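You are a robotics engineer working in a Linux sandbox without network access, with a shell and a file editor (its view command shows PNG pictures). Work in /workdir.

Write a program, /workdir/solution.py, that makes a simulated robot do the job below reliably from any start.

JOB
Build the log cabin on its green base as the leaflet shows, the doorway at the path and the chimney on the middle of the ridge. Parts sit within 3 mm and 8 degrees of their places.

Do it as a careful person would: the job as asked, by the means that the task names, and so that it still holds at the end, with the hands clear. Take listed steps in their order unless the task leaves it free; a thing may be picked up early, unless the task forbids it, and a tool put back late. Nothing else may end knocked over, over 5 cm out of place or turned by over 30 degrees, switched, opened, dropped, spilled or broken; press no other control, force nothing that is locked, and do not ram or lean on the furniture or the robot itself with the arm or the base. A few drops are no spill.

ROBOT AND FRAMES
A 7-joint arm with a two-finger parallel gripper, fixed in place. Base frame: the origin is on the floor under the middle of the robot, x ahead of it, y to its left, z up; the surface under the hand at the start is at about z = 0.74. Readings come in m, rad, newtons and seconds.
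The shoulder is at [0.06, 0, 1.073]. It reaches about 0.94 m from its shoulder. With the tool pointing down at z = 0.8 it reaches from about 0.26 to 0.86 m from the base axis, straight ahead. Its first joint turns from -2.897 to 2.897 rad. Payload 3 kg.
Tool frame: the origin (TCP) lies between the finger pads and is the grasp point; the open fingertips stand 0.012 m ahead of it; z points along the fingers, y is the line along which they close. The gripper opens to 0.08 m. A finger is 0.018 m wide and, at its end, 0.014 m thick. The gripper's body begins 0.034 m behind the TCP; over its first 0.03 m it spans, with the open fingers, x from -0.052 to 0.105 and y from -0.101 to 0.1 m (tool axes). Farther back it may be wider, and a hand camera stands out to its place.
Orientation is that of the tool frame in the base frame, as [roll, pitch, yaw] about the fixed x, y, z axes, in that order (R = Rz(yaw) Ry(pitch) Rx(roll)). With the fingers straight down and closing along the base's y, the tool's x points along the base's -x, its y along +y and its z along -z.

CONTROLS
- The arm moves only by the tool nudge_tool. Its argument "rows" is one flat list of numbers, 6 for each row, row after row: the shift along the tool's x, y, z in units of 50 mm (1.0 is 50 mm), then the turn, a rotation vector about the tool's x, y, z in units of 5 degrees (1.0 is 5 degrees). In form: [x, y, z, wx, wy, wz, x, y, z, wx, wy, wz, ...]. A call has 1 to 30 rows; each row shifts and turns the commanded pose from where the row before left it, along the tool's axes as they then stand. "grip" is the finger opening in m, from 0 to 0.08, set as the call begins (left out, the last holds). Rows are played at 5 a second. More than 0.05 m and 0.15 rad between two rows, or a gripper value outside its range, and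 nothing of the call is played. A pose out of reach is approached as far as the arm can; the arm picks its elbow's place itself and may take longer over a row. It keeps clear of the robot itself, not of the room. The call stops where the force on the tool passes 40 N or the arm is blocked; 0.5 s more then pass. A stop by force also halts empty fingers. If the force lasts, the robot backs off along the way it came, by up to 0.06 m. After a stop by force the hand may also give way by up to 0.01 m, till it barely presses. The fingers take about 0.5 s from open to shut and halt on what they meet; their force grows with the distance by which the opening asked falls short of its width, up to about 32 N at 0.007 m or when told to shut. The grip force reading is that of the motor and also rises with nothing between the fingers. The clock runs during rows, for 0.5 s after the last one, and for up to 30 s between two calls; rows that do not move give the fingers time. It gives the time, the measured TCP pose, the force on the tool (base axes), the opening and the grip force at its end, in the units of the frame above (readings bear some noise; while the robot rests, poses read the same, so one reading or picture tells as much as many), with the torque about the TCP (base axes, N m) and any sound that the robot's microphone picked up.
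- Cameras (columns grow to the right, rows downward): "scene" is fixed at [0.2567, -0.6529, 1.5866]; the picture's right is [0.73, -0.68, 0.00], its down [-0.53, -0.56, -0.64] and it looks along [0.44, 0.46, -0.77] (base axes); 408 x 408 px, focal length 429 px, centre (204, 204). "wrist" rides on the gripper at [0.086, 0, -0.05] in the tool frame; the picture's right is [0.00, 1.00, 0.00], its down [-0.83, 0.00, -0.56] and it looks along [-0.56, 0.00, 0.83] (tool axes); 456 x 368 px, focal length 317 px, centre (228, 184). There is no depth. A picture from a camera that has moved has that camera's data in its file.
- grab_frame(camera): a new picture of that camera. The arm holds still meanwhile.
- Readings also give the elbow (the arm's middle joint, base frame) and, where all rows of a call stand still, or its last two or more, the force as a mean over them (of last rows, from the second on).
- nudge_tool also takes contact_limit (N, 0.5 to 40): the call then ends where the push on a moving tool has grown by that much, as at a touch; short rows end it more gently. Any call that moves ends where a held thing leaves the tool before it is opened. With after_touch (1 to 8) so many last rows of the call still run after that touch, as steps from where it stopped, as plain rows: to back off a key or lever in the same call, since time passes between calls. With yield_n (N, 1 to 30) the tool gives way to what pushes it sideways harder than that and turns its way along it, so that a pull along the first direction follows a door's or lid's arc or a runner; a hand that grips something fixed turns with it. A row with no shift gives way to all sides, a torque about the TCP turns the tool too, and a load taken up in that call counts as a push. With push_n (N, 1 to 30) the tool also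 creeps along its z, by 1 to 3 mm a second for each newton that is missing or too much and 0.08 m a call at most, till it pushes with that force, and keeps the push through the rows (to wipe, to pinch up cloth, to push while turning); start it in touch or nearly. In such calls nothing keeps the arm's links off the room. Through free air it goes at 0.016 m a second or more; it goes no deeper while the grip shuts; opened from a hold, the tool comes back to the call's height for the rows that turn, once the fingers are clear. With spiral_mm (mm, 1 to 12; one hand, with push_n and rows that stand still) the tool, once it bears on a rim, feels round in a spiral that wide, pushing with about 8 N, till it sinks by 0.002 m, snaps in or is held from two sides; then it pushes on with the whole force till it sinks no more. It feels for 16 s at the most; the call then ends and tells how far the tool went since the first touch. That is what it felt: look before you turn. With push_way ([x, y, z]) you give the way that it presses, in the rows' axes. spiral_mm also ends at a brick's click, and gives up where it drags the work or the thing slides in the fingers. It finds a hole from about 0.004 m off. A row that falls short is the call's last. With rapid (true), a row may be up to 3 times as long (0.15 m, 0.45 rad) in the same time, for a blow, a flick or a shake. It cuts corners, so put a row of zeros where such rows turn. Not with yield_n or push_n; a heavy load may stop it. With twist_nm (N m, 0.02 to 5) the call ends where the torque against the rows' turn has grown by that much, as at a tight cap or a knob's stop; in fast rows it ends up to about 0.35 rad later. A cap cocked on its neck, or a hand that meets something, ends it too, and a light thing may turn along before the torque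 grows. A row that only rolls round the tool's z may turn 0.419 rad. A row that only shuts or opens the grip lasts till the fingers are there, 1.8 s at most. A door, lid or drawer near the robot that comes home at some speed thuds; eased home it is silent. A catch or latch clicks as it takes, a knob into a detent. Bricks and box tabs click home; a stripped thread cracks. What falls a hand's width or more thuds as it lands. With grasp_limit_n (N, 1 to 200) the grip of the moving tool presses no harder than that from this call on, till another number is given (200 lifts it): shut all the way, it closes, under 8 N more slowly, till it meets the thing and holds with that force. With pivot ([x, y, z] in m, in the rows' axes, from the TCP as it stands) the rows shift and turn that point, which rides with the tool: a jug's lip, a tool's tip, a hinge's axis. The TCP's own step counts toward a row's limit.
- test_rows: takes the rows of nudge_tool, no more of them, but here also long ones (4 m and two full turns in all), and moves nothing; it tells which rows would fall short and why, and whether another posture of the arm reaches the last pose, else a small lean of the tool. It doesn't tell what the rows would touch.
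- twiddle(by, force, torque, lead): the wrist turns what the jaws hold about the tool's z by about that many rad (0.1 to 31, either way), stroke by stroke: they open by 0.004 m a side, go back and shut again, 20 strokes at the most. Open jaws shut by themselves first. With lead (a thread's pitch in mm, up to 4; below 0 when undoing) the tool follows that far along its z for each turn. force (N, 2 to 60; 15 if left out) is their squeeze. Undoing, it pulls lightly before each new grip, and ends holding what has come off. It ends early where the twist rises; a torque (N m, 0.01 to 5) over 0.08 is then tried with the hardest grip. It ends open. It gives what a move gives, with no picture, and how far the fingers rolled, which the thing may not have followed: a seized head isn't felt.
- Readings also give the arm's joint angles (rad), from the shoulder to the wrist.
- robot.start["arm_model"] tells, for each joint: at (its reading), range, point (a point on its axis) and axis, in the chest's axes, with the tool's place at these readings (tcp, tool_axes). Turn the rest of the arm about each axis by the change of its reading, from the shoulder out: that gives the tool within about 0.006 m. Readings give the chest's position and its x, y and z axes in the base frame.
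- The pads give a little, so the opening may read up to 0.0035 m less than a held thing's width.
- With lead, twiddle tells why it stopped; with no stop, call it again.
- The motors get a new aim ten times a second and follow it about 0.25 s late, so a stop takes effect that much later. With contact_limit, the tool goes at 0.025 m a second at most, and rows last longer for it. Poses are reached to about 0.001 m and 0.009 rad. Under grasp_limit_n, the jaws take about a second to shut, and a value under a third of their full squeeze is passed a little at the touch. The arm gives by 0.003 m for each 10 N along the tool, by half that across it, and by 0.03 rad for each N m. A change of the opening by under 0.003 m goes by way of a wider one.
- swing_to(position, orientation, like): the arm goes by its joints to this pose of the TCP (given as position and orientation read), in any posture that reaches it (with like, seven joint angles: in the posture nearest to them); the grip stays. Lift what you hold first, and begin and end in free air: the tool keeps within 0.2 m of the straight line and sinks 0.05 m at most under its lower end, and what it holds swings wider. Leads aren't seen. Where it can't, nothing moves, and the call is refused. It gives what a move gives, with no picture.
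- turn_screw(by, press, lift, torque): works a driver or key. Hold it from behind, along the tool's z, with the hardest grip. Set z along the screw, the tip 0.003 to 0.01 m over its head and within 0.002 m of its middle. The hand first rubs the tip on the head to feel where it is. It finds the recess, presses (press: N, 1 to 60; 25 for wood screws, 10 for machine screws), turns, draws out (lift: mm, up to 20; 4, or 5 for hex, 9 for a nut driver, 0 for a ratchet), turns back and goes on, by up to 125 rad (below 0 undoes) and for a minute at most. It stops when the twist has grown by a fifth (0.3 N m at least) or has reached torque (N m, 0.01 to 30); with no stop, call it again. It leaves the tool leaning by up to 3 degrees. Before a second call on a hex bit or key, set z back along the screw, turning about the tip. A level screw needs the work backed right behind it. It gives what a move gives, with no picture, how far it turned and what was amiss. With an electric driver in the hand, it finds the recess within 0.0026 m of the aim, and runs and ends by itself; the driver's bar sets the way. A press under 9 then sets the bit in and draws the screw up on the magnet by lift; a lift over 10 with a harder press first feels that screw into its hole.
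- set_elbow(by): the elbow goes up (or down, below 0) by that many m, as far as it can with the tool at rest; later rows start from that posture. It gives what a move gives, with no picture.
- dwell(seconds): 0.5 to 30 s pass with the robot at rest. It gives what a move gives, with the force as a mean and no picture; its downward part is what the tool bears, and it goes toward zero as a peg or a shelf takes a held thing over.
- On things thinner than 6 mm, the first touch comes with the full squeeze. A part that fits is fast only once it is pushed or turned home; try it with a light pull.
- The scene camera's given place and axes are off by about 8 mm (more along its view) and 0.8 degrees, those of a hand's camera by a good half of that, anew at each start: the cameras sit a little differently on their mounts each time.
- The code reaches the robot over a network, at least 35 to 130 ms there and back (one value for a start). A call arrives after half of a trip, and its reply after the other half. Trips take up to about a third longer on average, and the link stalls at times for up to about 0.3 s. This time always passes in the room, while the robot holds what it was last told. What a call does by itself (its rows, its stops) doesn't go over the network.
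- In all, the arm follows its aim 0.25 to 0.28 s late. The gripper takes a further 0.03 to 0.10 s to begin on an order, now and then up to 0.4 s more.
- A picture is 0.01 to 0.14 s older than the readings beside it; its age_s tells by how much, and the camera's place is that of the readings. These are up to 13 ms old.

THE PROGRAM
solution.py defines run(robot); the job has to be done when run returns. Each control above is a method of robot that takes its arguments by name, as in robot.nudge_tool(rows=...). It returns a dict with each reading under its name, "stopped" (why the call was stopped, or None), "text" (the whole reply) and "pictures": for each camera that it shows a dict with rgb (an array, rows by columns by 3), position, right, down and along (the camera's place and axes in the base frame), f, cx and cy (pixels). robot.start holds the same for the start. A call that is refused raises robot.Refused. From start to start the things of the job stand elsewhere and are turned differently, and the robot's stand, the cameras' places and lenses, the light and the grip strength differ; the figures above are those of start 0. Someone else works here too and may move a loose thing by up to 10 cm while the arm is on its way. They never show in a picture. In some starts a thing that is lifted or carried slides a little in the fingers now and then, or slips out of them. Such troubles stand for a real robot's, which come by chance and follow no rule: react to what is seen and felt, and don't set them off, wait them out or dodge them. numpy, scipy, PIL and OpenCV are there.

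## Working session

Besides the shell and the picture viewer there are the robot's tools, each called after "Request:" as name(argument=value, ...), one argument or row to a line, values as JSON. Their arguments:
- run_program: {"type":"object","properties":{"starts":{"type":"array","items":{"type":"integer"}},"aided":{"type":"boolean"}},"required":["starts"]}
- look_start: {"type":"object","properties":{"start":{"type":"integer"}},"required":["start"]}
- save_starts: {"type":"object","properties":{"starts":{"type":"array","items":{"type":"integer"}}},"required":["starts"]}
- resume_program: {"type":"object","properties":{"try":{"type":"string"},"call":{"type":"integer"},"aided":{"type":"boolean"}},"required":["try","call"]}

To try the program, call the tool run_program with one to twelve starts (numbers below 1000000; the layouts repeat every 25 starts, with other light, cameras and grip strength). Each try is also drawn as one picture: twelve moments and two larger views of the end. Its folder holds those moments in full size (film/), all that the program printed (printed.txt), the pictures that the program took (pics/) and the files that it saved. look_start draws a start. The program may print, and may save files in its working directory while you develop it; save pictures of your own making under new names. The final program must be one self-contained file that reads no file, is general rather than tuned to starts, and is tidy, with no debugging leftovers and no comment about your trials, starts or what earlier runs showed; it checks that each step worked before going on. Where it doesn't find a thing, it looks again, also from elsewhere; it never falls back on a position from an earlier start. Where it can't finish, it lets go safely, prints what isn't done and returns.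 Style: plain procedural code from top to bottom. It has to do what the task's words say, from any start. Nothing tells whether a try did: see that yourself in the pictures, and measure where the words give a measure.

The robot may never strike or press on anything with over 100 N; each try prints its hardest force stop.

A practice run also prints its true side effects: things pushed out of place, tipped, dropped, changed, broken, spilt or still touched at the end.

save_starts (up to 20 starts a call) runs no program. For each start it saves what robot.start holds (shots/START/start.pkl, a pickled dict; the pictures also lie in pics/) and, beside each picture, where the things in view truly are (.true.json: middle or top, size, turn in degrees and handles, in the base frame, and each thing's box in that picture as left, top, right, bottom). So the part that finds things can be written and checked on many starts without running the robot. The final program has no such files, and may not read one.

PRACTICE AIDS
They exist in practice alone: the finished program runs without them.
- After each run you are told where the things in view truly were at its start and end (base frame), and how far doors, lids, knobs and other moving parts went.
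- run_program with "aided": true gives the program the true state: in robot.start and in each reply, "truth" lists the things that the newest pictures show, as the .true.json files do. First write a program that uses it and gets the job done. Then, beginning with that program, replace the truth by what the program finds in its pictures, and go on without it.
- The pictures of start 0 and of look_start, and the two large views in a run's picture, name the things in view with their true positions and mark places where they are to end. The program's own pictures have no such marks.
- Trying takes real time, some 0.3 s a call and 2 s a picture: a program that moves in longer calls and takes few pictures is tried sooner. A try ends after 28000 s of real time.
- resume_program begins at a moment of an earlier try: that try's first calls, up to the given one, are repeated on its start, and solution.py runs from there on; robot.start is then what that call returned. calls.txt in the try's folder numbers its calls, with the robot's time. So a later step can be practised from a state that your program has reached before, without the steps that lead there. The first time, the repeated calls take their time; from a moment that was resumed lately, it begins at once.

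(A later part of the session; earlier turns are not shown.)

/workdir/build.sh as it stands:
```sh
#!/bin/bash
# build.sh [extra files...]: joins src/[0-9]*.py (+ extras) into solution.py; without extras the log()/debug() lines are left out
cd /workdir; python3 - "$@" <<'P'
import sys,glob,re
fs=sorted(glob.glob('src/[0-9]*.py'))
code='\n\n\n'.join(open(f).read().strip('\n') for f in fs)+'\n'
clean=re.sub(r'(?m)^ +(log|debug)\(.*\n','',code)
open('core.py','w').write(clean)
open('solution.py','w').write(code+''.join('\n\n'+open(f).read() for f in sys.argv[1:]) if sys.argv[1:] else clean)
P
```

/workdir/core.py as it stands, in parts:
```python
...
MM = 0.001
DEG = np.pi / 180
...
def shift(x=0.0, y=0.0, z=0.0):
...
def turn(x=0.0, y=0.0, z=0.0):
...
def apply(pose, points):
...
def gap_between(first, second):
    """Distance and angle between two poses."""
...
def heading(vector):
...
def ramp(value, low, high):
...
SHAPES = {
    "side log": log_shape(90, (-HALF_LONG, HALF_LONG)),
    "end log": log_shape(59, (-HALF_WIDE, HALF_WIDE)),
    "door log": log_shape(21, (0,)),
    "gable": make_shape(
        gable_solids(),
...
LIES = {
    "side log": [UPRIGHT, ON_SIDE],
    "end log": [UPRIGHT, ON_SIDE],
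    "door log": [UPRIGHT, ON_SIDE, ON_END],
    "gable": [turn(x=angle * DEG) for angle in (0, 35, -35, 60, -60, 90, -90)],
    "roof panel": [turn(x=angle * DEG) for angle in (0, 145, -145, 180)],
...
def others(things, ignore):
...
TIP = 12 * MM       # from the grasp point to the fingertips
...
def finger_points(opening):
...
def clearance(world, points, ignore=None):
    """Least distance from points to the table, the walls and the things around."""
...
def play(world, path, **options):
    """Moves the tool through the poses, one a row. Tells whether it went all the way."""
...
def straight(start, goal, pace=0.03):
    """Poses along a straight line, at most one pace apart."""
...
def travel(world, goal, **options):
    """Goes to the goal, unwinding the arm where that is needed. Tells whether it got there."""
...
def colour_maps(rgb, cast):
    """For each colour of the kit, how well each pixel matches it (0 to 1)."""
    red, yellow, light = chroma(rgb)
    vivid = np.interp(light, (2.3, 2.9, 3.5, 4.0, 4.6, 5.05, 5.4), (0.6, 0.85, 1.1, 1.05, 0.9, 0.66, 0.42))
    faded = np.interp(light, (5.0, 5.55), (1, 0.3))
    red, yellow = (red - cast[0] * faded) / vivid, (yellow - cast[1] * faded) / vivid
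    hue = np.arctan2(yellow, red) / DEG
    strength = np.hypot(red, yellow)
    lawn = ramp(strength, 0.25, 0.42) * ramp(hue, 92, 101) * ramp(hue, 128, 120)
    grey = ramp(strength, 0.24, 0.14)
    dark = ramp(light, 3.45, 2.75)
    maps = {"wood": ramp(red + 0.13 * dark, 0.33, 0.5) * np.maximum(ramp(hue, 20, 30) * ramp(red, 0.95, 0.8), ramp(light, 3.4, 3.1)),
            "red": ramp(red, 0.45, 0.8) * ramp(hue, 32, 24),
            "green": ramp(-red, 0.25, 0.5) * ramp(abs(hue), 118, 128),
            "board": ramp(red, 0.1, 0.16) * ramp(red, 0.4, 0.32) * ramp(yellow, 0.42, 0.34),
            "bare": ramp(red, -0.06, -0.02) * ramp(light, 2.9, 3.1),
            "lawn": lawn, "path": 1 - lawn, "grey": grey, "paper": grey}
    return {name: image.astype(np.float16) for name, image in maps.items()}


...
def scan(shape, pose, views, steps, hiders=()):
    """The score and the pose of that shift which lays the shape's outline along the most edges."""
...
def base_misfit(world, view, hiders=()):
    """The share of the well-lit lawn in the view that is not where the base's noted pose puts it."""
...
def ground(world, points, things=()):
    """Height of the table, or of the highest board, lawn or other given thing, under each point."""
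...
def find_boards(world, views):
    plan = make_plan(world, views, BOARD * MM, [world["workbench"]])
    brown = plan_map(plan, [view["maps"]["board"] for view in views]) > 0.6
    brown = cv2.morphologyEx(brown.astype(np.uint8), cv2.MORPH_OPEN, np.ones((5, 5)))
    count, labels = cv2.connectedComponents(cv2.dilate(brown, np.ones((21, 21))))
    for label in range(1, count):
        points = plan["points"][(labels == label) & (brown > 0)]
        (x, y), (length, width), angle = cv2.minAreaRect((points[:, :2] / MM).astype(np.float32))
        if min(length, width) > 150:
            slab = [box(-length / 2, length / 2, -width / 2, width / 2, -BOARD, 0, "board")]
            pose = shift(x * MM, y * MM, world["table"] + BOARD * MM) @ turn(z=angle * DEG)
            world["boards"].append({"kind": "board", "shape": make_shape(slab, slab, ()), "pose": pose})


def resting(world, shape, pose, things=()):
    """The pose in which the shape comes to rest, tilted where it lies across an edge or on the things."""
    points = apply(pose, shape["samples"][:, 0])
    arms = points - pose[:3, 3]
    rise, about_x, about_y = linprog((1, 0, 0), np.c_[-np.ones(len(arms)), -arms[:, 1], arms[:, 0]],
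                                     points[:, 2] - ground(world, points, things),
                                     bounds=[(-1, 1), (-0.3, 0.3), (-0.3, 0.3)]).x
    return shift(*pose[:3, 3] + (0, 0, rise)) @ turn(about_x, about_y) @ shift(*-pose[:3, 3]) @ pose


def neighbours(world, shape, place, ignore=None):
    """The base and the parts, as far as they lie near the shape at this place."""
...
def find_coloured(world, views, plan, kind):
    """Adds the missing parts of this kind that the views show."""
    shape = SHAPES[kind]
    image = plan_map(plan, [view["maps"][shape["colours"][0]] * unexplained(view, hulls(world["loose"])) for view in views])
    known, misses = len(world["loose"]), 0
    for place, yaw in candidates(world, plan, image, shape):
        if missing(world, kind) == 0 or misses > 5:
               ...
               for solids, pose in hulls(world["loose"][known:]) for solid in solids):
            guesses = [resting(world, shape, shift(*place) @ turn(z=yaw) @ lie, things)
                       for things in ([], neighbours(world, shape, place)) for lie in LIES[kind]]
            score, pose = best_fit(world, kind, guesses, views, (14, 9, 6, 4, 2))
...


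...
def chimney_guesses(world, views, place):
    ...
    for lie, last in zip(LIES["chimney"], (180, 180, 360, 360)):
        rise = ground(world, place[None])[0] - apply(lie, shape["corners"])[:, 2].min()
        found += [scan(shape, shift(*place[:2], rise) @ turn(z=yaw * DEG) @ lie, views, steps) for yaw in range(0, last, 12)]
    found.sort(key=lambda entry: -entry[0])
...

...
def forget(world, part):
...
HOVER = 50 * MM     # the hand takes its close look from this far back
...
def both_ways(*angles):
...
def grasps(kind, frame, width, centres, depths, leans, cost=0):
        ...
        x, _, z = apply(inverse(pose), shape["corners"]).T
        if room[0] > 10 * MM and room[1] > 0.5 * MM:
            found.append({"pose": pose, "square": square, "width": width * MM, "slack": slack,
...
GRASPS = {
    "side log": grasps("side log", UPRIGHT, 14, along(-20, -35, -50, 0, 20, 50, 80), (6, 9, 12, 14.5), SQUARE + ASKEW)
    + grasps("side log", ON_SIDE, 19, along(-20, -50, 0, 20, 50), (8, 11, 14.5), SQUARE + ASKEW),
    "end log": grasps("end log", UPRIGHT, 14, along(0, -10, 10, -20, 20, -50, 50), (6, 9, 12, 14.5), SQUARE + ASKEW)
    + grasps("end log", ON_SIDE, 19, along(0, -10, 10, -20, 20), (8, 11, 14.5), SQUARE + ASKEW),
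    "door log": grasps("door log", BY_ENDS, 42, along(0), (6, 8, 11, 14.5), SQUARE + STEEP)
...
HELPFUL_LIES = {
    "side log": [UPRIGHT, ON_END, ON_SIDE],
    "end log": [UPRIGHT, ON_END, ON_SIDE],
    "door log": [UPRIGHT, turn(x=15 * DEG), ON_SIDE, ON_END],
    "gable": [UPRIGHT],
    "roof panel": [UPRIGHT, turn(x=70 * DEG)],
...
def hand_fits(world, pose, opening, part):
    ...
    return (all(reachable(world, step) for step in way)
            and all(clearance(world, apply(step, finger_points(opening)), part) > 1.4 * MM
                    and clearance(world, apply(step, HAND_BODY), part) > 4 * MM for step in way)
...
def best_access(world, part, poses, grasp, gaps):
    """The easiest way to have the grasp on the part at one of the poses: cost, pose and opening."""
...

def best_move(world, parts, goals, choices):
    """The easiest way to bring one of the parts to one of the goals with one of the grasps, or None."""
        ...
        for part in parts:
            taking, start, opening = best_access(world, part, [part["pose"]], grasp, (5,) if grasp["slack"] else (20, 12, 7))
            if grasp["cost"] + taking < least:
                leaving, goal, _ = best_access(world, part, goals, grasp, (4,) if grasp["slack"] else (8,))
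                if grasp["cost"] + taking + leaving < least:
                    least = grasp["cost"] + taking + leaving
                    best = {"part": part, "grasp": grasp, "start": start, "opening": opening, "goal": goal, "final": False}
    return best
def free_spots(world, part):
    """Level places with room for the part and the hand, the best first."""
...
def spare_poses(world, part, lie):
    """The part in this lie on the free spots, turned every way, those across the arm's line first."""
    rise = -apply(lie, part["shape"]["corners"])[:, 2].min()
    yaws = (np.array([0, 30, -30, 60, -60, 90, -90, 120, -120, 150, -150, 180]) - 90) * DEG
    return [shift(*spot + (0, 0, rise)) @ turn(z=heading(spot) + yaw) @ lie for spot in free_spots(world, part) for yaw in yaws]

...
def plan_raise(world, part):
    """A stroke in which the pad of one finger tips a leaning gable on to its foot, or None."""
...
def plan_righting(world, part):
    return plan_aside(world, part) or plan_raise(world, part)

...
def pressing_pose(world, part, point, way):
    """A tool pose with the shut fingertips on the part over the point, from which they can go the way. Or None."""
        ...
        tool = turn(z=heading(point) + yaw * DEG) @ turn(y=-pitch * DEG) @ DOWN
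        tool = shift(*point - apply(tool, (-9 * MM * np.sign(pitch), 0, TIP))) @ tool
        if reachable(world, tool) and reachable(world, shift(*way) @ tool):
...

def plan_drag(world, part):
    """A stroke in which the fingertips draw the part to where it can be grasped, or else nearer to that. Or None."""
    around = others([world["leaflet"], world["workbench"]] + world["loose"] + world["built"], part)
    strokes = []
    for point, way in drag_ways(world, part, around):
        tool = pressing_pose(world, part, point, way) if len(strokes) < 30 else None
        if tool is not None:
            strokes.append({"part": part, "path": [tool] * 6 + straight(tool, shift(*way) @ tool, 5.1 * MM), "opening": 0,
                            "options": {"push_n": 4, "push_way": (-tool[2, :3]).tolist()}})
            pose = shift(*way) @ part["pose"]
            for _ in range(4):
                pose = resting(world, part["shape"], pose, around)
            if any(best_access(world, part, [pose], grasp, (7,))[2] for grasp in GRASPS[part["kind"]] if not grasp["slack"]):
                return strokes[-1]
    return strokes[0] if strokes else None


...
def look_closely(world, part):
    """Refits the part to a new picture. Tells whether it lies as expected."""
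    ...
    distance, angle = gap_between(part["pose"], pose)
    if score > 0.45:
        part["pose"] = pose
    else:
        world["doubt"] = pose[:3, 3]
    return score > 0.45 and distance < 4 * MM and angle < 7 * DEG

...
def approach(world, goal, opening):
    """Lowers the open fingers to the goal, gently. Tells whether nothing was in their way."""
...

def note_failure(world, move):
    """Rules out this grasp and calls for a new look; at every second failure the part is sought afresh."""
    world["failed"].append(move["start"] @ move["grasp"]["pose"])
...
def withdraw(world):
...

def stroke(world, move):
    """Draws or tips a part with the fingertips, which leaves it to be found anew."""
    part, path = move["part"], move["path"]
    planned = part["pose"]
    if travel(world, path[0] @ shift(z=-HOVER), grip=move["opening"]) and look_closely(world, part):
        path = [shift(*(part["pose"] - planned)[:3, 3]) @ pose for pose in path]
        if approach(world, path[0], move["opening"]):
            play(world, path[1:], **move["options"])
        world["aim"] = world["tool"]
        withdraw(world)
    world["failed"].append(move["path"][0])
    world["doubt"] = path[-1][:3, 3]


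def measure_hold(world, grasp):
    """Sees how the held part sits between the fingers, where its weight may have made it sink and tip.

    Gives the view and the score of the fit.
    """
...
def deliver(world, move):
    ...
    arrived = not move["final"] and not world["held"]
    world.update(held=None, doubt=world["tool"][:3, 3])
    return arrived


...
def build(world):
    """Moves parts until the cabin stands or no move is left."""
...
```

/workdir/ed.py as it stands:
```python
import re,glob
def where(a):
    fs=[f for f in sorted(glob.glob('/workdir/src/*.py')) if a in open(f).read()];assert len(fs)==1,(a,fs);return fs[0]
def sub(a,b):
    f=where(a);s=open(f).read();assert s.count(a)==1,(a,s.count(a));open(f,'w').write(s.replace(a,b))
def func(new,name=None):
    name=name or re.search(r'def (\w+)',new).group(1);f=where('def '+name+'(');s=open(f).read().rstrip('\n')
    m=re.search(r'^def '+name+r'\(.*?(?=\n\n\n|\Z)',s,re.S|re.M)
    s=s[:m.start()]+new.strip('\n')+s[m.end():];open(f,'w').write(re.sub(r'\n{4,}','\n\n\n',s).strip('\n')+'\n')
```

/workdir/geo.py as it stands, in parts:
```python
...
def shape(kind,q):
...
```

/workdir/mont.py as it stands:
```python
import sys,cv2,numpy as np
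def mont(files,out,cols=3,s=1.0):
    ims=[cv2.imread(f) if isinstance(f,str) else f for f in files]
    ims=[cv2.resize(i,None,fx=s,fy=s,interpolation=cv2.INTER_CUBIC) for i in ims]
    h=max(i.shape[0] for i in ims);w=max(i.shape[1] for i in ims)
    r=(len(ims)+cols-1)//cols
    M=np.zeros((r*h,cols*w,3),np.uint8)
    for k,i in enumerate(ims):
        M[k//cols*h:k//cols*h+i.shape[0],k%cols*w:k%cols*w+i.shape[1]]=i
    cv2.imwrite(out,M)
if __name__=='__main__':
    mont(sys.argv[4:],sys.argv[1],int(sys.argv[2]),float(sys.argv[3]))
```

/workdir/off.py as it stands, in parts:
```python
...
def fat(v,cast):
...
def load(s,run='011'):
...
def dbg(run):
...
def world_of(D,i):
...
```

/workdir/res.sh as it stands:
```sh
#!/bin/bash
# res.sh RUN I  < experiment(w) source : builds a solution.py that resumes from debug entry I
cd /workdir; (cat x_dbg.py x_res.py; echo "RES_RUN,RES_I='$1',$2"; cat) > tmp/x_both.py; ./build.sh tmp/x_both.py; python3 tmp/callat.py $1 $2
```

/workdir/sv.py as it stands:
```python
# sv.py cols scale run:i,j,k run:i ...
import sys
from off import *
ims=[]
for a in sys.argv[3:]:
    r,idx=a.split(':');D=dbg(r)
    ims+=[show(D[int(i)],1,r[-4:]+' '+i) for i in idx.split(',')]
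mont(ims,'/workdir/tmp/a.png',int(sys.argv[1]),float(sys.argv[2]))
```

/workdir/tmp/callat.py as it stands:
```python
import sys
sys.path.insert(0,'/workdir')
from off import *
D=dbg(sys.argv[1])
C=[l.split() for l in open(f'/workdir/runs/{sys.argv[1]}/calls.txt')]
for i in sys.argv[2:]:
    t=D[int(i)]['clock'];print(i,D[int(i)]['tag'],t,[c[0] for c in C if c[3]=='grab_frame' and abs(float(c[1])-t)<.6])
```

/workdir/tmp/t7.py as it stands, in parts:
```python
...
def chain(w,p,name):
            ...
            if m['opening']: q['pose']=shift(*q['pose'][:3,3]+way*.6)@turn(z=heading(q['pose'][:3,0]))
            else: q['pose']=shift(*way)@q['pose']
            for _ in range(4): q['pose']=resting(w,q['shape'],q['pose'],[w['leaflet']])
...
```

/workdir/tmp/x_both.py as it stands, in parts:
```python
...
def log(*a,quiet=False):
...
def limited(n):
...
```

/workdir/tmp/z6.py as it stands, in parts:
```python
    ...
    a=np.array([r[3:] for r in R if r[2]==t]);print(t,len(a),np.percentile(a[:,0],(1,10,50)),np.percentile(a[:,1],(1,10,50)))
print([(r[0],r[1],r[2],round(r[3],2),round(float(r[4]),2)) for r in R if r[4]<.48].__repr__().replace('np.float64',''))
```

View /workdir/tmp/a.png

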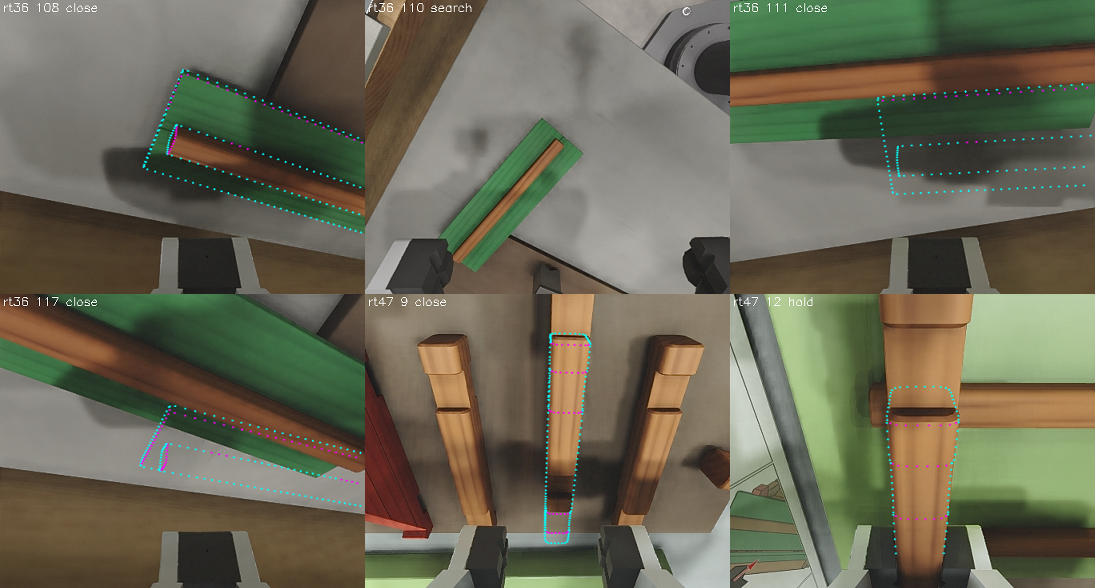

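```bash
cd /workdir && python3 - <<'E'
from ed import *
func('''
def note_failure(world, part, pose):
    """Rules out this tool pose for now, and has the part sought afresh."""
    world["failed"].append(pose)
    world["doubt"] = part["pose"][:3, 3]
    forget(world, part)
''')
sub('''    note_failure(world, move)
    return False''','''    note_failure(world, part, move["start"] @ grasp["pose"])
    return False''')
sub('''        note_failure(world, move)''','''        note_failure(world, part, move["start"] @ grasp["pose"])''')
sub('''    if score > 0.45:
        part["pose"] = pose
    else:
        world["doubt"] = pose[:3, 3]
    return score > 0.45 and distance < 4 * MM and angle < 7 * DEG''','''    if score < (0.45 if world["failed"] else 0.6):
        world["doubt"] = pose[:3, 3]
        return False
    part["pose"] = pose
    return distance < 4 * MM and angle < 7 * DEG''')
sub('''    world["failed"].append(move["path"][0])
    world["doubt"] = path[-1][:3, 3]''','''        part["pose"] = shift(*(path[-1] - path[0])[:3, 3]) @ part["pose"]
    note_failure(world, part, move["path"][0])''')
sub('''    world.update(held=None, doubt=world["tool"][:3, 3])
    return arrived''','''    world.update(held=None, doubt=world["tool"][:3, 3])
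    forget(world, move["part"])
    return arrived''')
sub("(-9 * MM * np.sign(pitch), 0, TIP)","(9 * MM * np.sign(pitch), 0, TIP)")
sub("clearance(world, apply(step, finger_points(opening)), part) > 1.4 * MM","clearance(world, apply(step, finger_points(opening)) + (0, 0, MM), part) > 1.4 * MM")
sub("        if room[0] > 10 * MM and room[1] > 0.5 * MM:","        if room[0] > 10 * MM and room[1] > 0.5 * MM and covered > (3.9 + width / 2 * np.sin(abs(roll) * DEG)) * MM:")
func('''
def plan_aside(world, part, lies):
    """A move that brings the part to a free spot, in the first of the lies from which it can be righted. Or None."""
    takes = [grasp for grasp in GRASPS[part["kind"]] if taking(world, part, part["pose"], grasp)[2]]
    later = dict(world, loose=others(world["loose"], part))
    for rank, lie in enumerate(lies if takes else []):
        for goal in spare_poses(world, part, lie):
            move = best_move(world, [part], [goal], takes)
            if move and (lie[2, 2] > 0.3 or plan_aside(later, dict(part, pose=goal), lies[:rank])):
                return move
    return None
''')
sub('''def best_move(world''','''def taking(world, part, pose, grasp):
    return best_access(world, part, [pose], grasp, (5,) if grasp["slack"] else (20, 12, 7))


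def best_move(world''')
sub('''            taking, start, opening = best_access(world, part, [part["pose"]], grasp, (5,) if grasp["slack"] else (20, 12, 7))
            if grasp["cost"] + taking < least:
                leaving, goal, _ = best_access(world, part, goals, grasp, (4,) if grasp["slack"] else (8,))
                if grasp["cost"] + taking + leaving < least:
                    least = grasp["cost"] + taking + leaving
''','''            coming, start, opening = taking(world, part, part["pose"], grasp)
            if grasp["cost"] + coming < least:
                leaving, goal, _ = best_access(world, part, goals, grasp, (4,) if grasp["slack"] else (8,))
                if grasp["cost"] + coming + leaving < least:
                    least = grasp["cost"] + coming + leaving
''')
sub("return plan_aside(world, part) or plan_raise(world, part)",'''return plan_aside(world, part, HELPFUL_LIES[part["kind"]]) or plan_raise(world, part)''')
func('''
def drag_ways(world, part):
    """Points of the part, ways that are free for them, and the poses that the part ends in.

    The part turns about the point where it meets something.
    """
    around = others([world["leaflet"], world["workbench"]] + world["loose"] + world["built"], part)
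    points = part["shape"]["samples"][::3, 0]
    end = max(part["shape"]["corners"][:, 0].max() - 22 * MM, 0)
    found = []
    for offset, angle in product(sorted(both_ways(0, 0.6 * end, end), key=abs), np.arange(0, 360, 15) * DEG):
        point, yaw = apply(part["pose"], (offset, 0, 0)), 0
        for count in range(1, 13):
            way = apply(turn(z=angle), (count * 10 * MM, 0, 0))
            for yaw in yaw + np.array([0, 3, -3, 7, -7, 12, -12]) * DEG:
                pose = shift(*point + way) @ turn(z=yaw) @ shift(*-point) @ part["pose"]
                if (ground(world, apply(pose, points), around) - apply(pose, points)[:, 2]).max() < 6 * MM:
                    break
            else:
                break
            if count % 2 == 0:
                found.append((point, way, resting(world, part["shape"], resting(world, part["shape"], pose, around), around)))
    return found
''')
func('''
def plan_drag(world, part):
    """A stroke in which the fingertips draw the part to where it is easiest to grasp, or else towards a free spot. Or None."""
    target = free_spots(world, part)[0]
    choices = sorted(GRASPS[part["kind"]], key=lambda grasp: grasp["cost"])
    best, least = None, np.inf
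    for point, way, pose in sorted(drag_ways(world, part), key=lambda entry: np.linalg.norm(entry[2][:2, 3] - target[:2]).round(3)):
        cost = next((grasp["cost"] for grasp in choices if grasp["cost"] < least - 0.5
                     and all(taking(world, part, shift(*-short * way) @ pose, grasp)[2] for short in (0, 0.1))), 100)
        tool = pressing_pose(world, part, point, way) if cost < least else None
        if tool is not None:
            least = cost
            best = {"part": part, "path": [tool] * 6 + straight(tool, shift(*way) @ tool, 5.1 * MM), "opening": 0,
                    "options": {"push_n": 4, "push_way": (-tool[2, :3]).tolist()}}
    return best
''')
E
./build.sh x_dbg.py
python3 - <<'E'
import sys; sys.path.insert(0,'/workdir')
from off import *
H=pickle.load(open('tmp/hard.pkl','rb'))
for name,run,i in (('11','030_start36',54),('2b','030_start27',70),('11r','030_start36',108),('e','030_start41',68)):
    D=dbg(run);w=world_of(D,i);p=min(w['loose'],key=lambda t:gap_between(t['pose'],D[i]['part']['pose'])[0]);H[name]=(w,p)
for w,p in H.values():
    for t in w['loose']: t['shape']=SHAPES[t['kind']]
pickle.dump(H,open('tmp/hard.pkl','wb'))
E
python3 - <<'E'
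s=open('/workdir/tmp/t7.py').read()
s=s.replace("else: q['pose']=shift(*way)@q['pose']","else: q['pose']=min(drag_ways(w,q),key=lambda e:np.linalg.norm(e[1]-way)*10+np.linalg.norm(e[0]-m['path'][0][:3,3]))[2]")
open('/workdir/tmp/t7.py','w').write(s)
E
timeout 550 python3 -u tmp/t7.py 2>&1 | cut -c1-200
```

```text
{'side log': 1197, 'end log': 1322, 'door log': 719, 'gable': 497, 'roof panel': 219, 'chimney': 228}
2 gable drag [-21. -77.   0.] 20 0.026 4.9
2 gable drag [-28.  28.   0.] 0 -0.044 6.2
2 gable grasp [  0. -15.   0.] [ 0.  1. -0.] 0 28 [ 0.   -0.88  0.47] False 3.7
2 gable raise [-27.  -0.  21.] 12 0.0 2.1
2 gable grasp [0. 0. 7.] [ 0.  0. -1.] 0 0 [ 0. -0.  1.] True 0.0
5 chimney drag [-60.   0.   0.] 0 0.0 3.5
5 chimney grasp [  0.   4. -13.] [-0.   -0.82  0.57] 37 35 [0. 1. 0.] False 0.5
5 chimney grasp [-0. -2. 16.] [ 0.    0.64 -0.77] 48 40 [0. 0. 1.] False 0.0
5 chimney grasp [ 0.  0. 17.] [ 0.  0. -1.] 0 0 [ 0. -0.  1.] True 0.0
16 side log drag [   0. -100.   -0.] 45 0.0 14.1
16 side log grasp [-20. -14.   0.] [ 0.  1. -0.] 25 0 [ 0. -1.  0.] False 21.3
16 side log grasp [61. -9.  0.] [-0.77  0.64 -0.  ] 50 40 [ 1.  0. -0.] False 11.6
16 side log grasp [56.  0.  7.] [-0.64  0.   -0.77] 50 40 [0. 0. 1.] False 0.2
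16 side log grasp [-20.   0.   6.] [ 0.  0. -1.] 0 0 [-0. -0.  1.] True 0.0
24 roof panel drag [-104.  -60.    0.] 35 -0.046 10.1
24 roof panel grasp [-28.   0.  12.] [ 0.  0. -1.] 4 30 [0.   0.51 0.86] True 0.0
11 side log drag [ 30. -52.   0.] 20 -0.001 22.4
11 side log grasp [-20. -14.   0.] [ 0.  1. -0.] 20 0 [ 0. -1.  0.] False 22.7
11 side log grasp [61. -9.  0.] [-0.77  0.64 -0.  ] 50 40 [ 1.  0. -0.] False 10.9
11 side log grasp [56.  0.  7.] [-0.64  0.   -0.77] 50 40 [0. 0. 1.] False 0.2
11 side log grasp [-20.   0.   6.] [ 0.  0. -1.] 0 0 [-0. -0.  1.] True 0.0
2b gable grasp [  0. -15.   0.] [ 0.  1. -0.] 7 28 [ 0.   -0.88  0.47] False 2.4
2b gable raise [-27.   0.  21.] 12 -0.0 2.1
2b gable grasp [0. 0. 7.] [ 0.  0. -1.] 0 0 [-0.  0.  1.] True 0.0
11r roof panel drag [-116.   31.    0.] 0 -0.048 14.2
11r roof panel grasp [-28.   0.  12.] [ 0.  0. -1.] 4 30 [-0.    0.51  0.86] True 0.0
e end log grasp [  0. -14.   0.] [ 0.  1. -0.] 0 0 [ 0. -1.  0.] False 39.0
e end log grasp [31. -9.  0.] [-0.77  0.64 -0.  ] 50 40 [ 1.  0. -0.] False 13.2
e end log grasp [26.  0.  7.] [-0.64  0.   -0.77] 50 40 [0. 0. 1.] False 0.3
e end log grasp [0. 0. 6.] [ 0.  0. -1.] 0 0 [-0.  0.  1.] True 0.0
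180 roof panel grasp [ 56.  -2. -20.] [-0.    0.17  0.98] 10 34 [ 0.   -0.69 -0.72] False 1.0
180 roof panel grasp [ 56.  11. -17.] [ 0.   -0.98  0.17] 36 30 [0.   0.94 0.34] False 0.2
180 roof panel grasp [-28.   0.  12.] [ 0.  0. -1.] 0 30 [0.   0.51 0.86] True 0.0
```

```bash
cd /workdir && grep -hE "seat \[[-0-9.]+ [-0-9.]+ ([6-9]|[1-9][0-9])\." runs/030_*/log.txt runs/021_*/log.txt | cut -c1-150; grep -n '"moves"' src/*.py | cut -c1-170; ./lg.sh 030_start36 | tail -6 | cut -c1-330
```

```text
   seat [0.5 -0.6 9.5 0.2 0.7 -0.1] [-0.4, -0.4, -0.7] 0.0138 free
   seat [0.2 -0.9 6.8 0.1 -0.2 -0.1] [-0.1, -0.4, 0.1] 0.0137 es on the row's line, as far along as the tool got
   seat [-0.2 0.4 6.3 -0.1 -0.1 -0.2] [-1.2, -0.2, 0.9] 0.0142 es on the row's line, as far along as the tool got
   seat [-6.9 1.1 9.5 0.1 0.5 -0.4] [0.1, 0.7, 1.0] 0.0142 es on the row's line, as far along as the tool got
   seat [0.5 0.1 6.9 0. 0.1 0.] [-0.4, 0.9, -0.4] 0.0414 es on the row's line, as far along as the tool got
   seat [0.4 -0.7 6. -0. -0.1 -0.1] [0.8, 0.6, 1.0] 0.0414 es on the row's line, as far along as the tool got
   seat [0.1 2.1 9.3 -0.2 5.7 0.1] [-1.0, 2.0, 2.1] 0.0144 es on the row's line, as far along as the tool got
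   seat [0.8 -0.7 6.7 -0.2 -0.3 -0.5] [-0.8, 0.4, 0.8] 0.0138 es on the row's line, as far along as the tool got
src/10_kit.py:234:    return {"kind": kind, "shape": SHAPES[kind], "pose": pose, "moves": 0}
src/60_plan.py:281:                if part["moves"] == 0 and any(distance_between(part, other) < 30 * MM for other in others(wanted, part))]
src/70_move.py:88:            part["moves"] += 1
17r t1309 (592,-489)*: c153=8(4/3) ?154 ?155
17r t1331 (592,-489)*: c156=13(4/3) ?157 ?158
17r t1356 (592,-489)*: c159=8(6/4) ?160 ?161 gone roof panel [592.8 -489.1 754.3] 0.11 seen roof panel [491.2 -435. 757.1] 0.82
17r t1378 (491,-435): c162=88 c163=91 h164=90 aside h165=83 h166=92 S-0.3 k167=94 ?168 ?169
17r t1433 (359,-389): c170=91 c171=93 h172=85 aside h173=91 h174=93 S0.4 k175=89 k176=80 k177=79 ?178 ?179
END 1571.3 side 0.44 [-1.1 -2.4 -0.2] 0.2 | side 0.38 [0.7 3. -1.] 0.9 | gabl 0.70 [-0.4 -0.5 -0.3] 0.4 | gabl 0.65 [0.2 0.5 -0.2] 0.6 | roof 0.73 [0.1 -0.1 -0.1] 0.6 | roof 0.76 [-0.8 0. 0.1] 0.4 | chim 0.73 [-0.1 -0.2 -0.1] 0.2
```

```bash
cd /workdir && cat > tmp/t9.py <<'E'
import sys; sys.path.insert(0,'/workdir')
from off import *
from multiprocessing import Pool
def one(r):
    r=r.split('/')[-1];D=dbg(r);out=[]
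    for i,d in enumerate(D):
        if d['tag']=='hold' and np.linalg.norm((d['part']['pose']-d['base'])[:2,3])<.1:
            w=world_of(D,i);v=fat(d['view'],w['cast']);m=base_misfit(w,v,[(SHAPES[d['part']['kind']]['hull'],d['part']['pose'])])
            if m>.04: out.append((r,i,d['part']['kind'][:4],round(m,2)))
    return out
if __name__=='__main__':
    for o in Pool(4).map(one,sorted(glob.glob('/workdir/runs/030_*')+glob.glob('/workdir/runs/021_*'))):
        if o: print(o[0][0],[x[1:] for x in o])
E
nproc; python3 tmp/t9.py | sed 's/np.float64//g'; python3 sv.py 3 .8 030_start36:164,172 030_start48:3
```

```text
2
030_start36 [(164, 'roof', (0.21)), (165, 'roof', (0.3)), (172, 'roof', (0.26)), (173, 'roof', (0.35)), (182, 'roof', (0.08))]
030_start47 [(12, 'end ', (0.17)), (13, 'end ', (0.14)), (53, 'end ', (0.09)), (54, 'end ', (0.09)), (55, 'end ', (0.09)), (56, 'end ', (0.08)), (57, 'end ', (0.08)), (58, 'end ', (0.09)), (59, 'end ', (0.09)), (60, 'end ', (0.1)), (61, 'end ', (0.09)), (69, 'end ', (0.09)), (70, 'end ', (0.1)), (71, 'end ', (0.1)), (72, 'end ', (0.11)), (73, 'end ', (0.11)), (74, 'end ', (0.1)), (75, 'end ', (0.11)), (76, 'end ', (0.11)), (77, 'end ', (0.09)), (85, 'end ', (0.09)), (86, 'end ', (0.1)), (87, 'end ', (0.1)), (88, 'end ', (0.09)), (89, 'end ', (0.12)), (90, 'end ', (0.12)), (91, 'end ', (0.12)), (92, 'end ', (0.1)), (100, 'end ', (0.07)), (101, 'end ', (0.09)), (102, 'end ', (0.09)), (103, 'end ', (0.09)), (104, 'end ', (0.1)), (105, 'end ', (0.09)), (106, 'end ', (0.09)), (107, 'end ', (0.11)), (108, 'end ', (0.08)), (116, 'end ', (0.1)), (117, 'end ', (0.1)), (118, 'end ', (0.1)), (119, 'end ', (0.09)), (120, 'end ', (0.09)), (121, 'end ', (0.1)), (122, 'end ', (0.1)), (123, 'end ', (0.1)), (124, 'end ', (0.09))]
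030_start48 [(3, 'door', (0.56)), (4, 'door', (0.57))]
```

View /workdir/tmp/a.png

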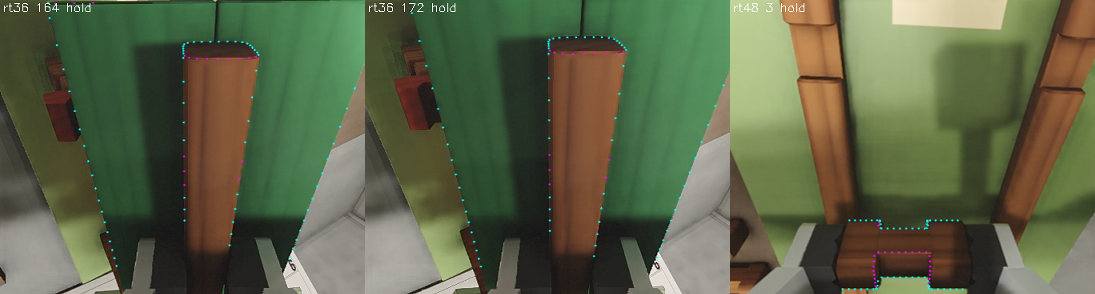

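```bash
cd /workdir && python3 - <<'E'
from ed import *
sub('"bare": ramp(red, -0.06, -0.02) * ramp(light, 2.9, 3.1),','"bare": ramp(red - 0.25 * ramp(yellow, 0.3, 0.5), -0.06, -0.02) * ramp(light, 2.9, 3.1),')
sub(', "pose": pose, "moves": 0}',', "pose": pose}')
sub('if part["moves"] == 0 and any(','if any(')
sub('            part["moves"] += 1\n','')
E
./build.sh x_dbg.py; python3 tmp/t9.py | sed 's/np.float64//g' | cut -c1-200
```

```text
030_start47 [(12, 'end ', (0.16)), (13, 'end ', (0.14)), (53, 'end ', (0.09)), (54, 'end ', (0.09)), (55, 'end ', (0.09)), (56, 'end ', (0.08)), (57, 'end ', (0.08)), (58, 'end ', (0.09)), (59, 'end '
030_start48 [(3, 'door', (0.55)), (4, 'door', (0.56))]
```

```bash
cd /workdir && ./res.sh 030_start27 66 <<'E'
def experiment(w):
    limited(7);build(w)
E
```

```text
66 check 632.2 ['391']
```

Request:
resume_program(
  try="030_start27",
  call=391,
)

```text
start 27: the program ran to its end; ended at 787 s after 51 calls; force stops 0; side effects: none; picture: runs/031_start27/film.png
truly, at the start (base frame, m): cabin base middle [0.627, 0.016, 0.757], turned -88.0 degrees; side wall log middle [0.427, 0.357, 0.755], turned -176.0 degrees; side wall log middle [0.553, 0.315, 0.759], turned -93.0 degrees; side wall log middle [0.598, 0.313, 0.759], turned -93.0 degrees; side wall log middle [0.642, 0.311, 0.759], turned -93.0 degrees; side wall log middle [0.687, 0.308, 0.759], turned -93.0 degrees; side wall log middle [0.732, 0.306, 0.759], turned -93.0 degrees; door log middle [0.458, 0.142, 0.747], turned -59.0 degrees; end wall log middle [0.507, -0.179, 0.759], turned -90.0 degrees; door log middle [0.57, 0.156, 0.759], turned -120.0 degrees; end wall log middle [0.552, -0.179, 0.759], turned -90.0 degrees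; door log middle [0.66, 0.141, 0.759], turned 16.0 degrees; end wall log middle [0.603, -0.157, 0.759], turned 102.0 degrees; door log middle [0.716, 0.178, 0.759], turned 122.0 degrees; end wall log middle [0.642, -0.179, 0.759], turned -90.0 degrees; cabin gable middle [0.789, -0.183, 0.759], turned -98.0 degrees
truly, at the end (base frame, m): cabin base middle [0.627, 0.016, 0.757], turned -88.0 degrees; side wall log middle [0.643, -0.023, 0.803], turned -178.0 degrees; side wall log middle [0.639, 0.056, 0.803], turned -178.0 degrees; side wall log middle [0.644, -0.023, 0.822], turned -177.0 degrees; side wall log middle [0.64, 0.056, 0.783], turned -178.0 degrees; side wall log middle [0.643, -0.024, 0.783], turned -178.0 degrees; side wall log middle [0.64, 0.057, 0.822], turned -177.0 degrees; end wall log middle [0.712, 0.019, 0.793], turned -87.0 degrees; end wall log middle [0.712, 0.019, 0.774], turned -88.0 degrees; door log middle [0.572, -0.026, 0.793], turned -88.0 degrees; end wall log middle [0.571, 0.014, 0.812], turned 92.0 degrees; end wall log middle [0.713, 0.019, 0.812], turned -88.0 degrees; cabin gable middle [0.778, -0.191, 0.747], turned -92.0 degrees; roof panel middle [0.332, -0.168, 0.751], turned -122.0 degrees; cabin gable middle [0.713, 0.02, 0.844], turned -88.0 degrees; roof panel middle [0.71, -0.463, 0.756], turned 39.0 degrees
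```

```bash
cd /workdir && ./lg.sh 031_start27 all | cut -c1-300 | head -30; grep -E "^15" runs/031_start27/log.txt | cut -c1-200;  ./res.sh 030_start41 97 <<'E'
def experiment(w):
    limited(7);build(w)
E
```

```text
15g t632 (788,-183) up0.0,0.8*: c0=79 stroke [-0.3 -1.7 -19.7] [1.1, 1.6, -0.5] ?1 ?2 seen gable [784.4 -184.9 757.5] 0.91
15g t662 (784,-184) up-0.0,0.9*: c3=79 stroke [-0.2 0.2 -14.8] [-0.2, 1.2, 4.8] ?4 ?5 seen gable [777. -191.5 751.6] 0.72
15g t692 (777,-191) up-0.0,1.0*: c6=73(4/9) ?7 ?8 seen gable [777.4 -191.5 751.3] 0.72
15g t709 (777,-191) up-0.0,1.0*: c9=79(4/10) ?10 ?11 seen gable [777.2 -191.5 751.6] 0.71
15g t728 (777,-191) up-0.0,1.0*: c12=70(4/11) ?13 ?14 seen gable [777.3 -191.4 751.4] 0.7
15g t747 (777,-191) up-0.0,1.0*: c15=52(4/10) ?16 ?17 seen gable [777.3 -191.4 751.6] 0.71
15g t766 (777,-191) up-0.0,1.0*: c18=49(4/11) ?19 ?20 seen gable [777.3 -191.3 751.2] 0.71
15 gable t 632.3 from [788.7 -183.2 760.] [0. 0.79 0.61] stroke [-15.5 -58. 0.] [0. 0. -1.]
15 gable t 662.5 from [784.4 -184.9 757.5] [-0. 0.86 0.51] stroke [-15.5 -58. 0.] [0. 0. -1.]
15 gable t 692.2 from [777. -191.5 751.6] [-0.02 0.99 0.16] stroke [20.7 -77.3 0.] [0. 0. -1.]
15 gable t 709.7 from [777.4 -191.5 751.3] [-0.01 0.99 0.17] stroke [20.7 -77.3 0.] [0. 0. -1.]
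15 gable t 728.7 from [777.2 -191.5 751.6] [-0.01 0.98 0.19] stroke [0. -60. 0.] [0. 0. -1.]
15 gable t 747.2 from [777.3 -191.4 751.4] [-0.02 0.98 0.17] stroke [0. -60. 0.] [0.33 -0.08 -0.94]
15 gable t 766.5 from [777.3 -191.4 751.6] [-0.02 0.98 0.18] stroke [0. -60. 0.] [0.33 0.1 -0.94]
97 check 774.2 ['452']
```

```bash
cd /workdir && python3 - <<'E'
from ed import *
func('''
def stroke(world, move):
    """Draws or tips a part with the fingertips, which leaves it to be found anew."""
    part, path = move["part"], move["path"]
    planned = part["pose"]
    there = travel(world, path[0] @ shift(z=-HOVER), grip=move["opening"])
    if there and look_closely(world, part):
        path = [shift(*(part["pose"] - planned)[:3, 3]) @ pose for pose in path]
        if approach(world, path[0], move["opening"]):
            play(world, path[1:], **move["options"])
            part["pose"] = shift(*(path[-1] - path[0])[:3, 3]) @ part["pose"]
        log("   stroke", (world["tool"] - path[-1])[:3, 3] / MM, world["reading"]["wrist_force"], (world["reading"]["stopped"] or "")[:60])
        world["aim"] = world["tool"]
        withdraw(world)
    elif there and world["doubt"] is None:
        return
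    note_failure(world, part, move["path"][0])
''')
sub('''            guesses = [resting(world, shape, shift(*place) @ turn(z=yaw) @ lie, things)
                       for things in ([], neighbours(world, shape, place)) for lie in LIES[kind]]''','''            guesses = [level_pose(world, shape, place, yaw, lie) for lie in LIES[kind]]
            guesses += [resting(world, shape, guess, things) for things in ([], neighbours(world, shape, place)) for guess in guesses]''')
sub('''def resting(world''','''def level_pose(world, shape, place, yaw, lie):
    """The shape in this lie, on the ground as high as it is at the place."""
    rise = ground(world, place[None])[0] - apply(lie, shape["corners"])[:, 2].min()
    return shift(*place[:2], rise) @ turn(z=yaw) @ lie


def resting(world''')
sub('''        rise = ground(world, place[None])[0] - apply(lie, shape["corners"])[:, 2].min()
        found += [scan(shape, shift(*place[:2], rise) @ turn(z=yaw * DEG) @ lie, views, steps) for yaw in range(0, last, 12)]''','''        found += [scan(shape, level_pose(world, shape, place, yaw * DEG, lie), views, steps) for yaw in range(0, last, 12)]''')
sub('''    rise = -apply(lie, part["shape"]["corners"])[:, 2].min()
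''','')
sub('''[shift(*spot + (0, 0, rise)) @ turn(z=heading(spot) + yaw) @ lie for spot''','''[level_pose(world, part["shape"], spot, heading(spot) + yaw, lie) for spot''')
E
./res.sh 030_start27 66 <<'E'
def experiment(w):
    limited(9);build(w)
E
```

```text
66 check 632.2 ['391']
```

Request:
resume_program(
  try="030_start27",
  call=391,
)

```text
start 27: the program ran to its end; ended at 969 s after 155 calls; force stops 1, the hardest at 40 N; side effects: none; picture: runs/032_start27/film.png
truly, at the start (base frame, m): cabin base middle [0.627, 0.016, 0.757], turned -88.0 degrees; side wall log middle [0.427, 0.357, 0.755], turned -176.0 degrees; side wall log middle [0.553, 0.315, 0.759], turned -93.0 degrees; side wall log middle [0.598, 0.313, 0.759], turned -93.0 degrees; side wall log middle [0.642, 0.311, 0.759], turned -93.0 degrees; side wall log middle [0.687, 0.308, 0.759], turned -93.0 degrees; side wall log middle [0.732, 0.306, 0.759], turned -93.0 degrees; door log middle [0.458, 0.142, 0.747], turned -59.0 degrees; end wall log middle [0.507, -0.179, 0.759], turned -90.0 degrees; door log middle [0.57, 0.156, 0.759], turned -120.0 degrees; end wall log middle [0.552, -0.179, 0.759], turned -90.0 degrees; door log middle [0.66, 0.141, 0.759], turned 16.0 degrees; end wall log middle [0.603, -0.157, 0.759], turned 102.0 degrees; door log middle [0.716, 0.178, 0.759], turned 122.0 degrees; end wall log middle [0.642, -0.179, 0.759], turned -90.0 degrees; cabin gable middle [0.789, -0.183, 0.759], turned -98.0 degrees
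truly, at the end (base frame, m): cabin base middle [0.627, 0.016, 0.757], turned -88.0 degrees; roof panel middle [0.641, 0.05, 0.853], turned -178.0 degrees; chimney middle [0.441, -0.384, 0.761], turned 138.0 degrees; shortest rough log middle [0.425, -0.69, 0.877], turned -90.0 degrees; roof parts board middle [0.62, -0.275, 0.744], turned -90.0 degrees; short rough log middle [0.472, -0.7, 0.877], turned -92.0 degrees; long rough log middle [0.518, -0.72, 0.877], turned -91.0 degrees; long notched log middle [0.672, -0.699, 0.885], turned -91.0 degrees; longest rough log middle [0.605, -0.75, 0.877], turned -89.0 degrees
```

```bash
cd /workdir && ./lg.sh 032_start27 all | cut -c1-300 | head -30; grep -E "^15" runs/032_start27/log.txt | cut -c1-200
```

```text
15g t632 (788,-183) up0.0,0.8*: c0=79 stroke [-1. 0.1 -17.1] [-0.1, -0.7, 0.2] ?1 ?2 seen gable [776.4 -190. 747.8] 0.78
15g t662 (776,-190) up-0.0,1.0*: c3=61 stroke [-14.5 53.1 0.3] [-0.2, 1.1, 1.8] stopped in row 12: the force on the tool passed its limit at ?4 ?5 seen gable [779.7 -200.5 747.6] 0.8
15g t690 (779,-200) up-0.0,1.0*: c6=56 stroke [-0.54 0.36 0.53] [-0.4, 1.9, 3.1] ?7 ?8 seen gable [797.6 -233.2 748.4] 0.9
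15g t719 (797,-233) up0.0,1.0*: c9=91 c10=91 aside h11=92 h12=91 S0.3 ?13 ?14 seen gable [483.9 -225.6 757.6] 0.92
15g t765 (483,-225) up0.0,0.9*: c15=95 stroke [0.32 0.37 -0.1] [-0.1, 0.1, 0.1] ?16 ?17 seen gable [458.9 -225.4 762.3] 0.89
15g t792 (458,-225): c18=95 c19=94 h20=82 S-0.3 k21=89 k22=84
16r t829 (331,-168): c23=92 c24=95 h25=92 S0.5 k26=89
17r t865 (709,-462): c27=82 c28=86 h29=82 S-0.8 k30=81
18c t914 (462,-428) up0.0,1.0*: c31=87 c32=83 aside h33=80(1/6) h34=82 S2.3 ?35 ?36 chim 0.115 [440.3 -384.2 761.9] 0.86
15 gable t 632.3 from [788.7 -183.2 760.] [0. 0.79 0.61] stroke [-15.5 -58. 0.] [0. 0. -1.]
15 gable t 662.8 from [776.4 -190. 747.8] [-0.01 1. 0.01] stroke [20.7 -77.3 0.] [0. 0. -1.]
15 gable t 690.8 from [779.7 -200.5 747.6] [-0. 1. 0.01] stroke [20. -34.6 0.] [0.33 -0.09 -0.94]
15 gable t 719.0 from [797.6 -233.2 748.4] [0. 1. 0.01] grasp [0. -15. 0.] [0. 1. -0.] 63 [0. -0.88 0.47] False
15 gable t 765.0 from [483.9 -225.6 757.6] [0. 0.87 0.49] stroke [-27.9 -0.1 20.6] [-0.21 0. -0.98]
15 gable t 792.7 from [458.9 -225.4 762.3] [0. -0. 1.] grasp [0. 0. 7.] [0. 0. -1.] 34 [-0. 0. 1.] True
```

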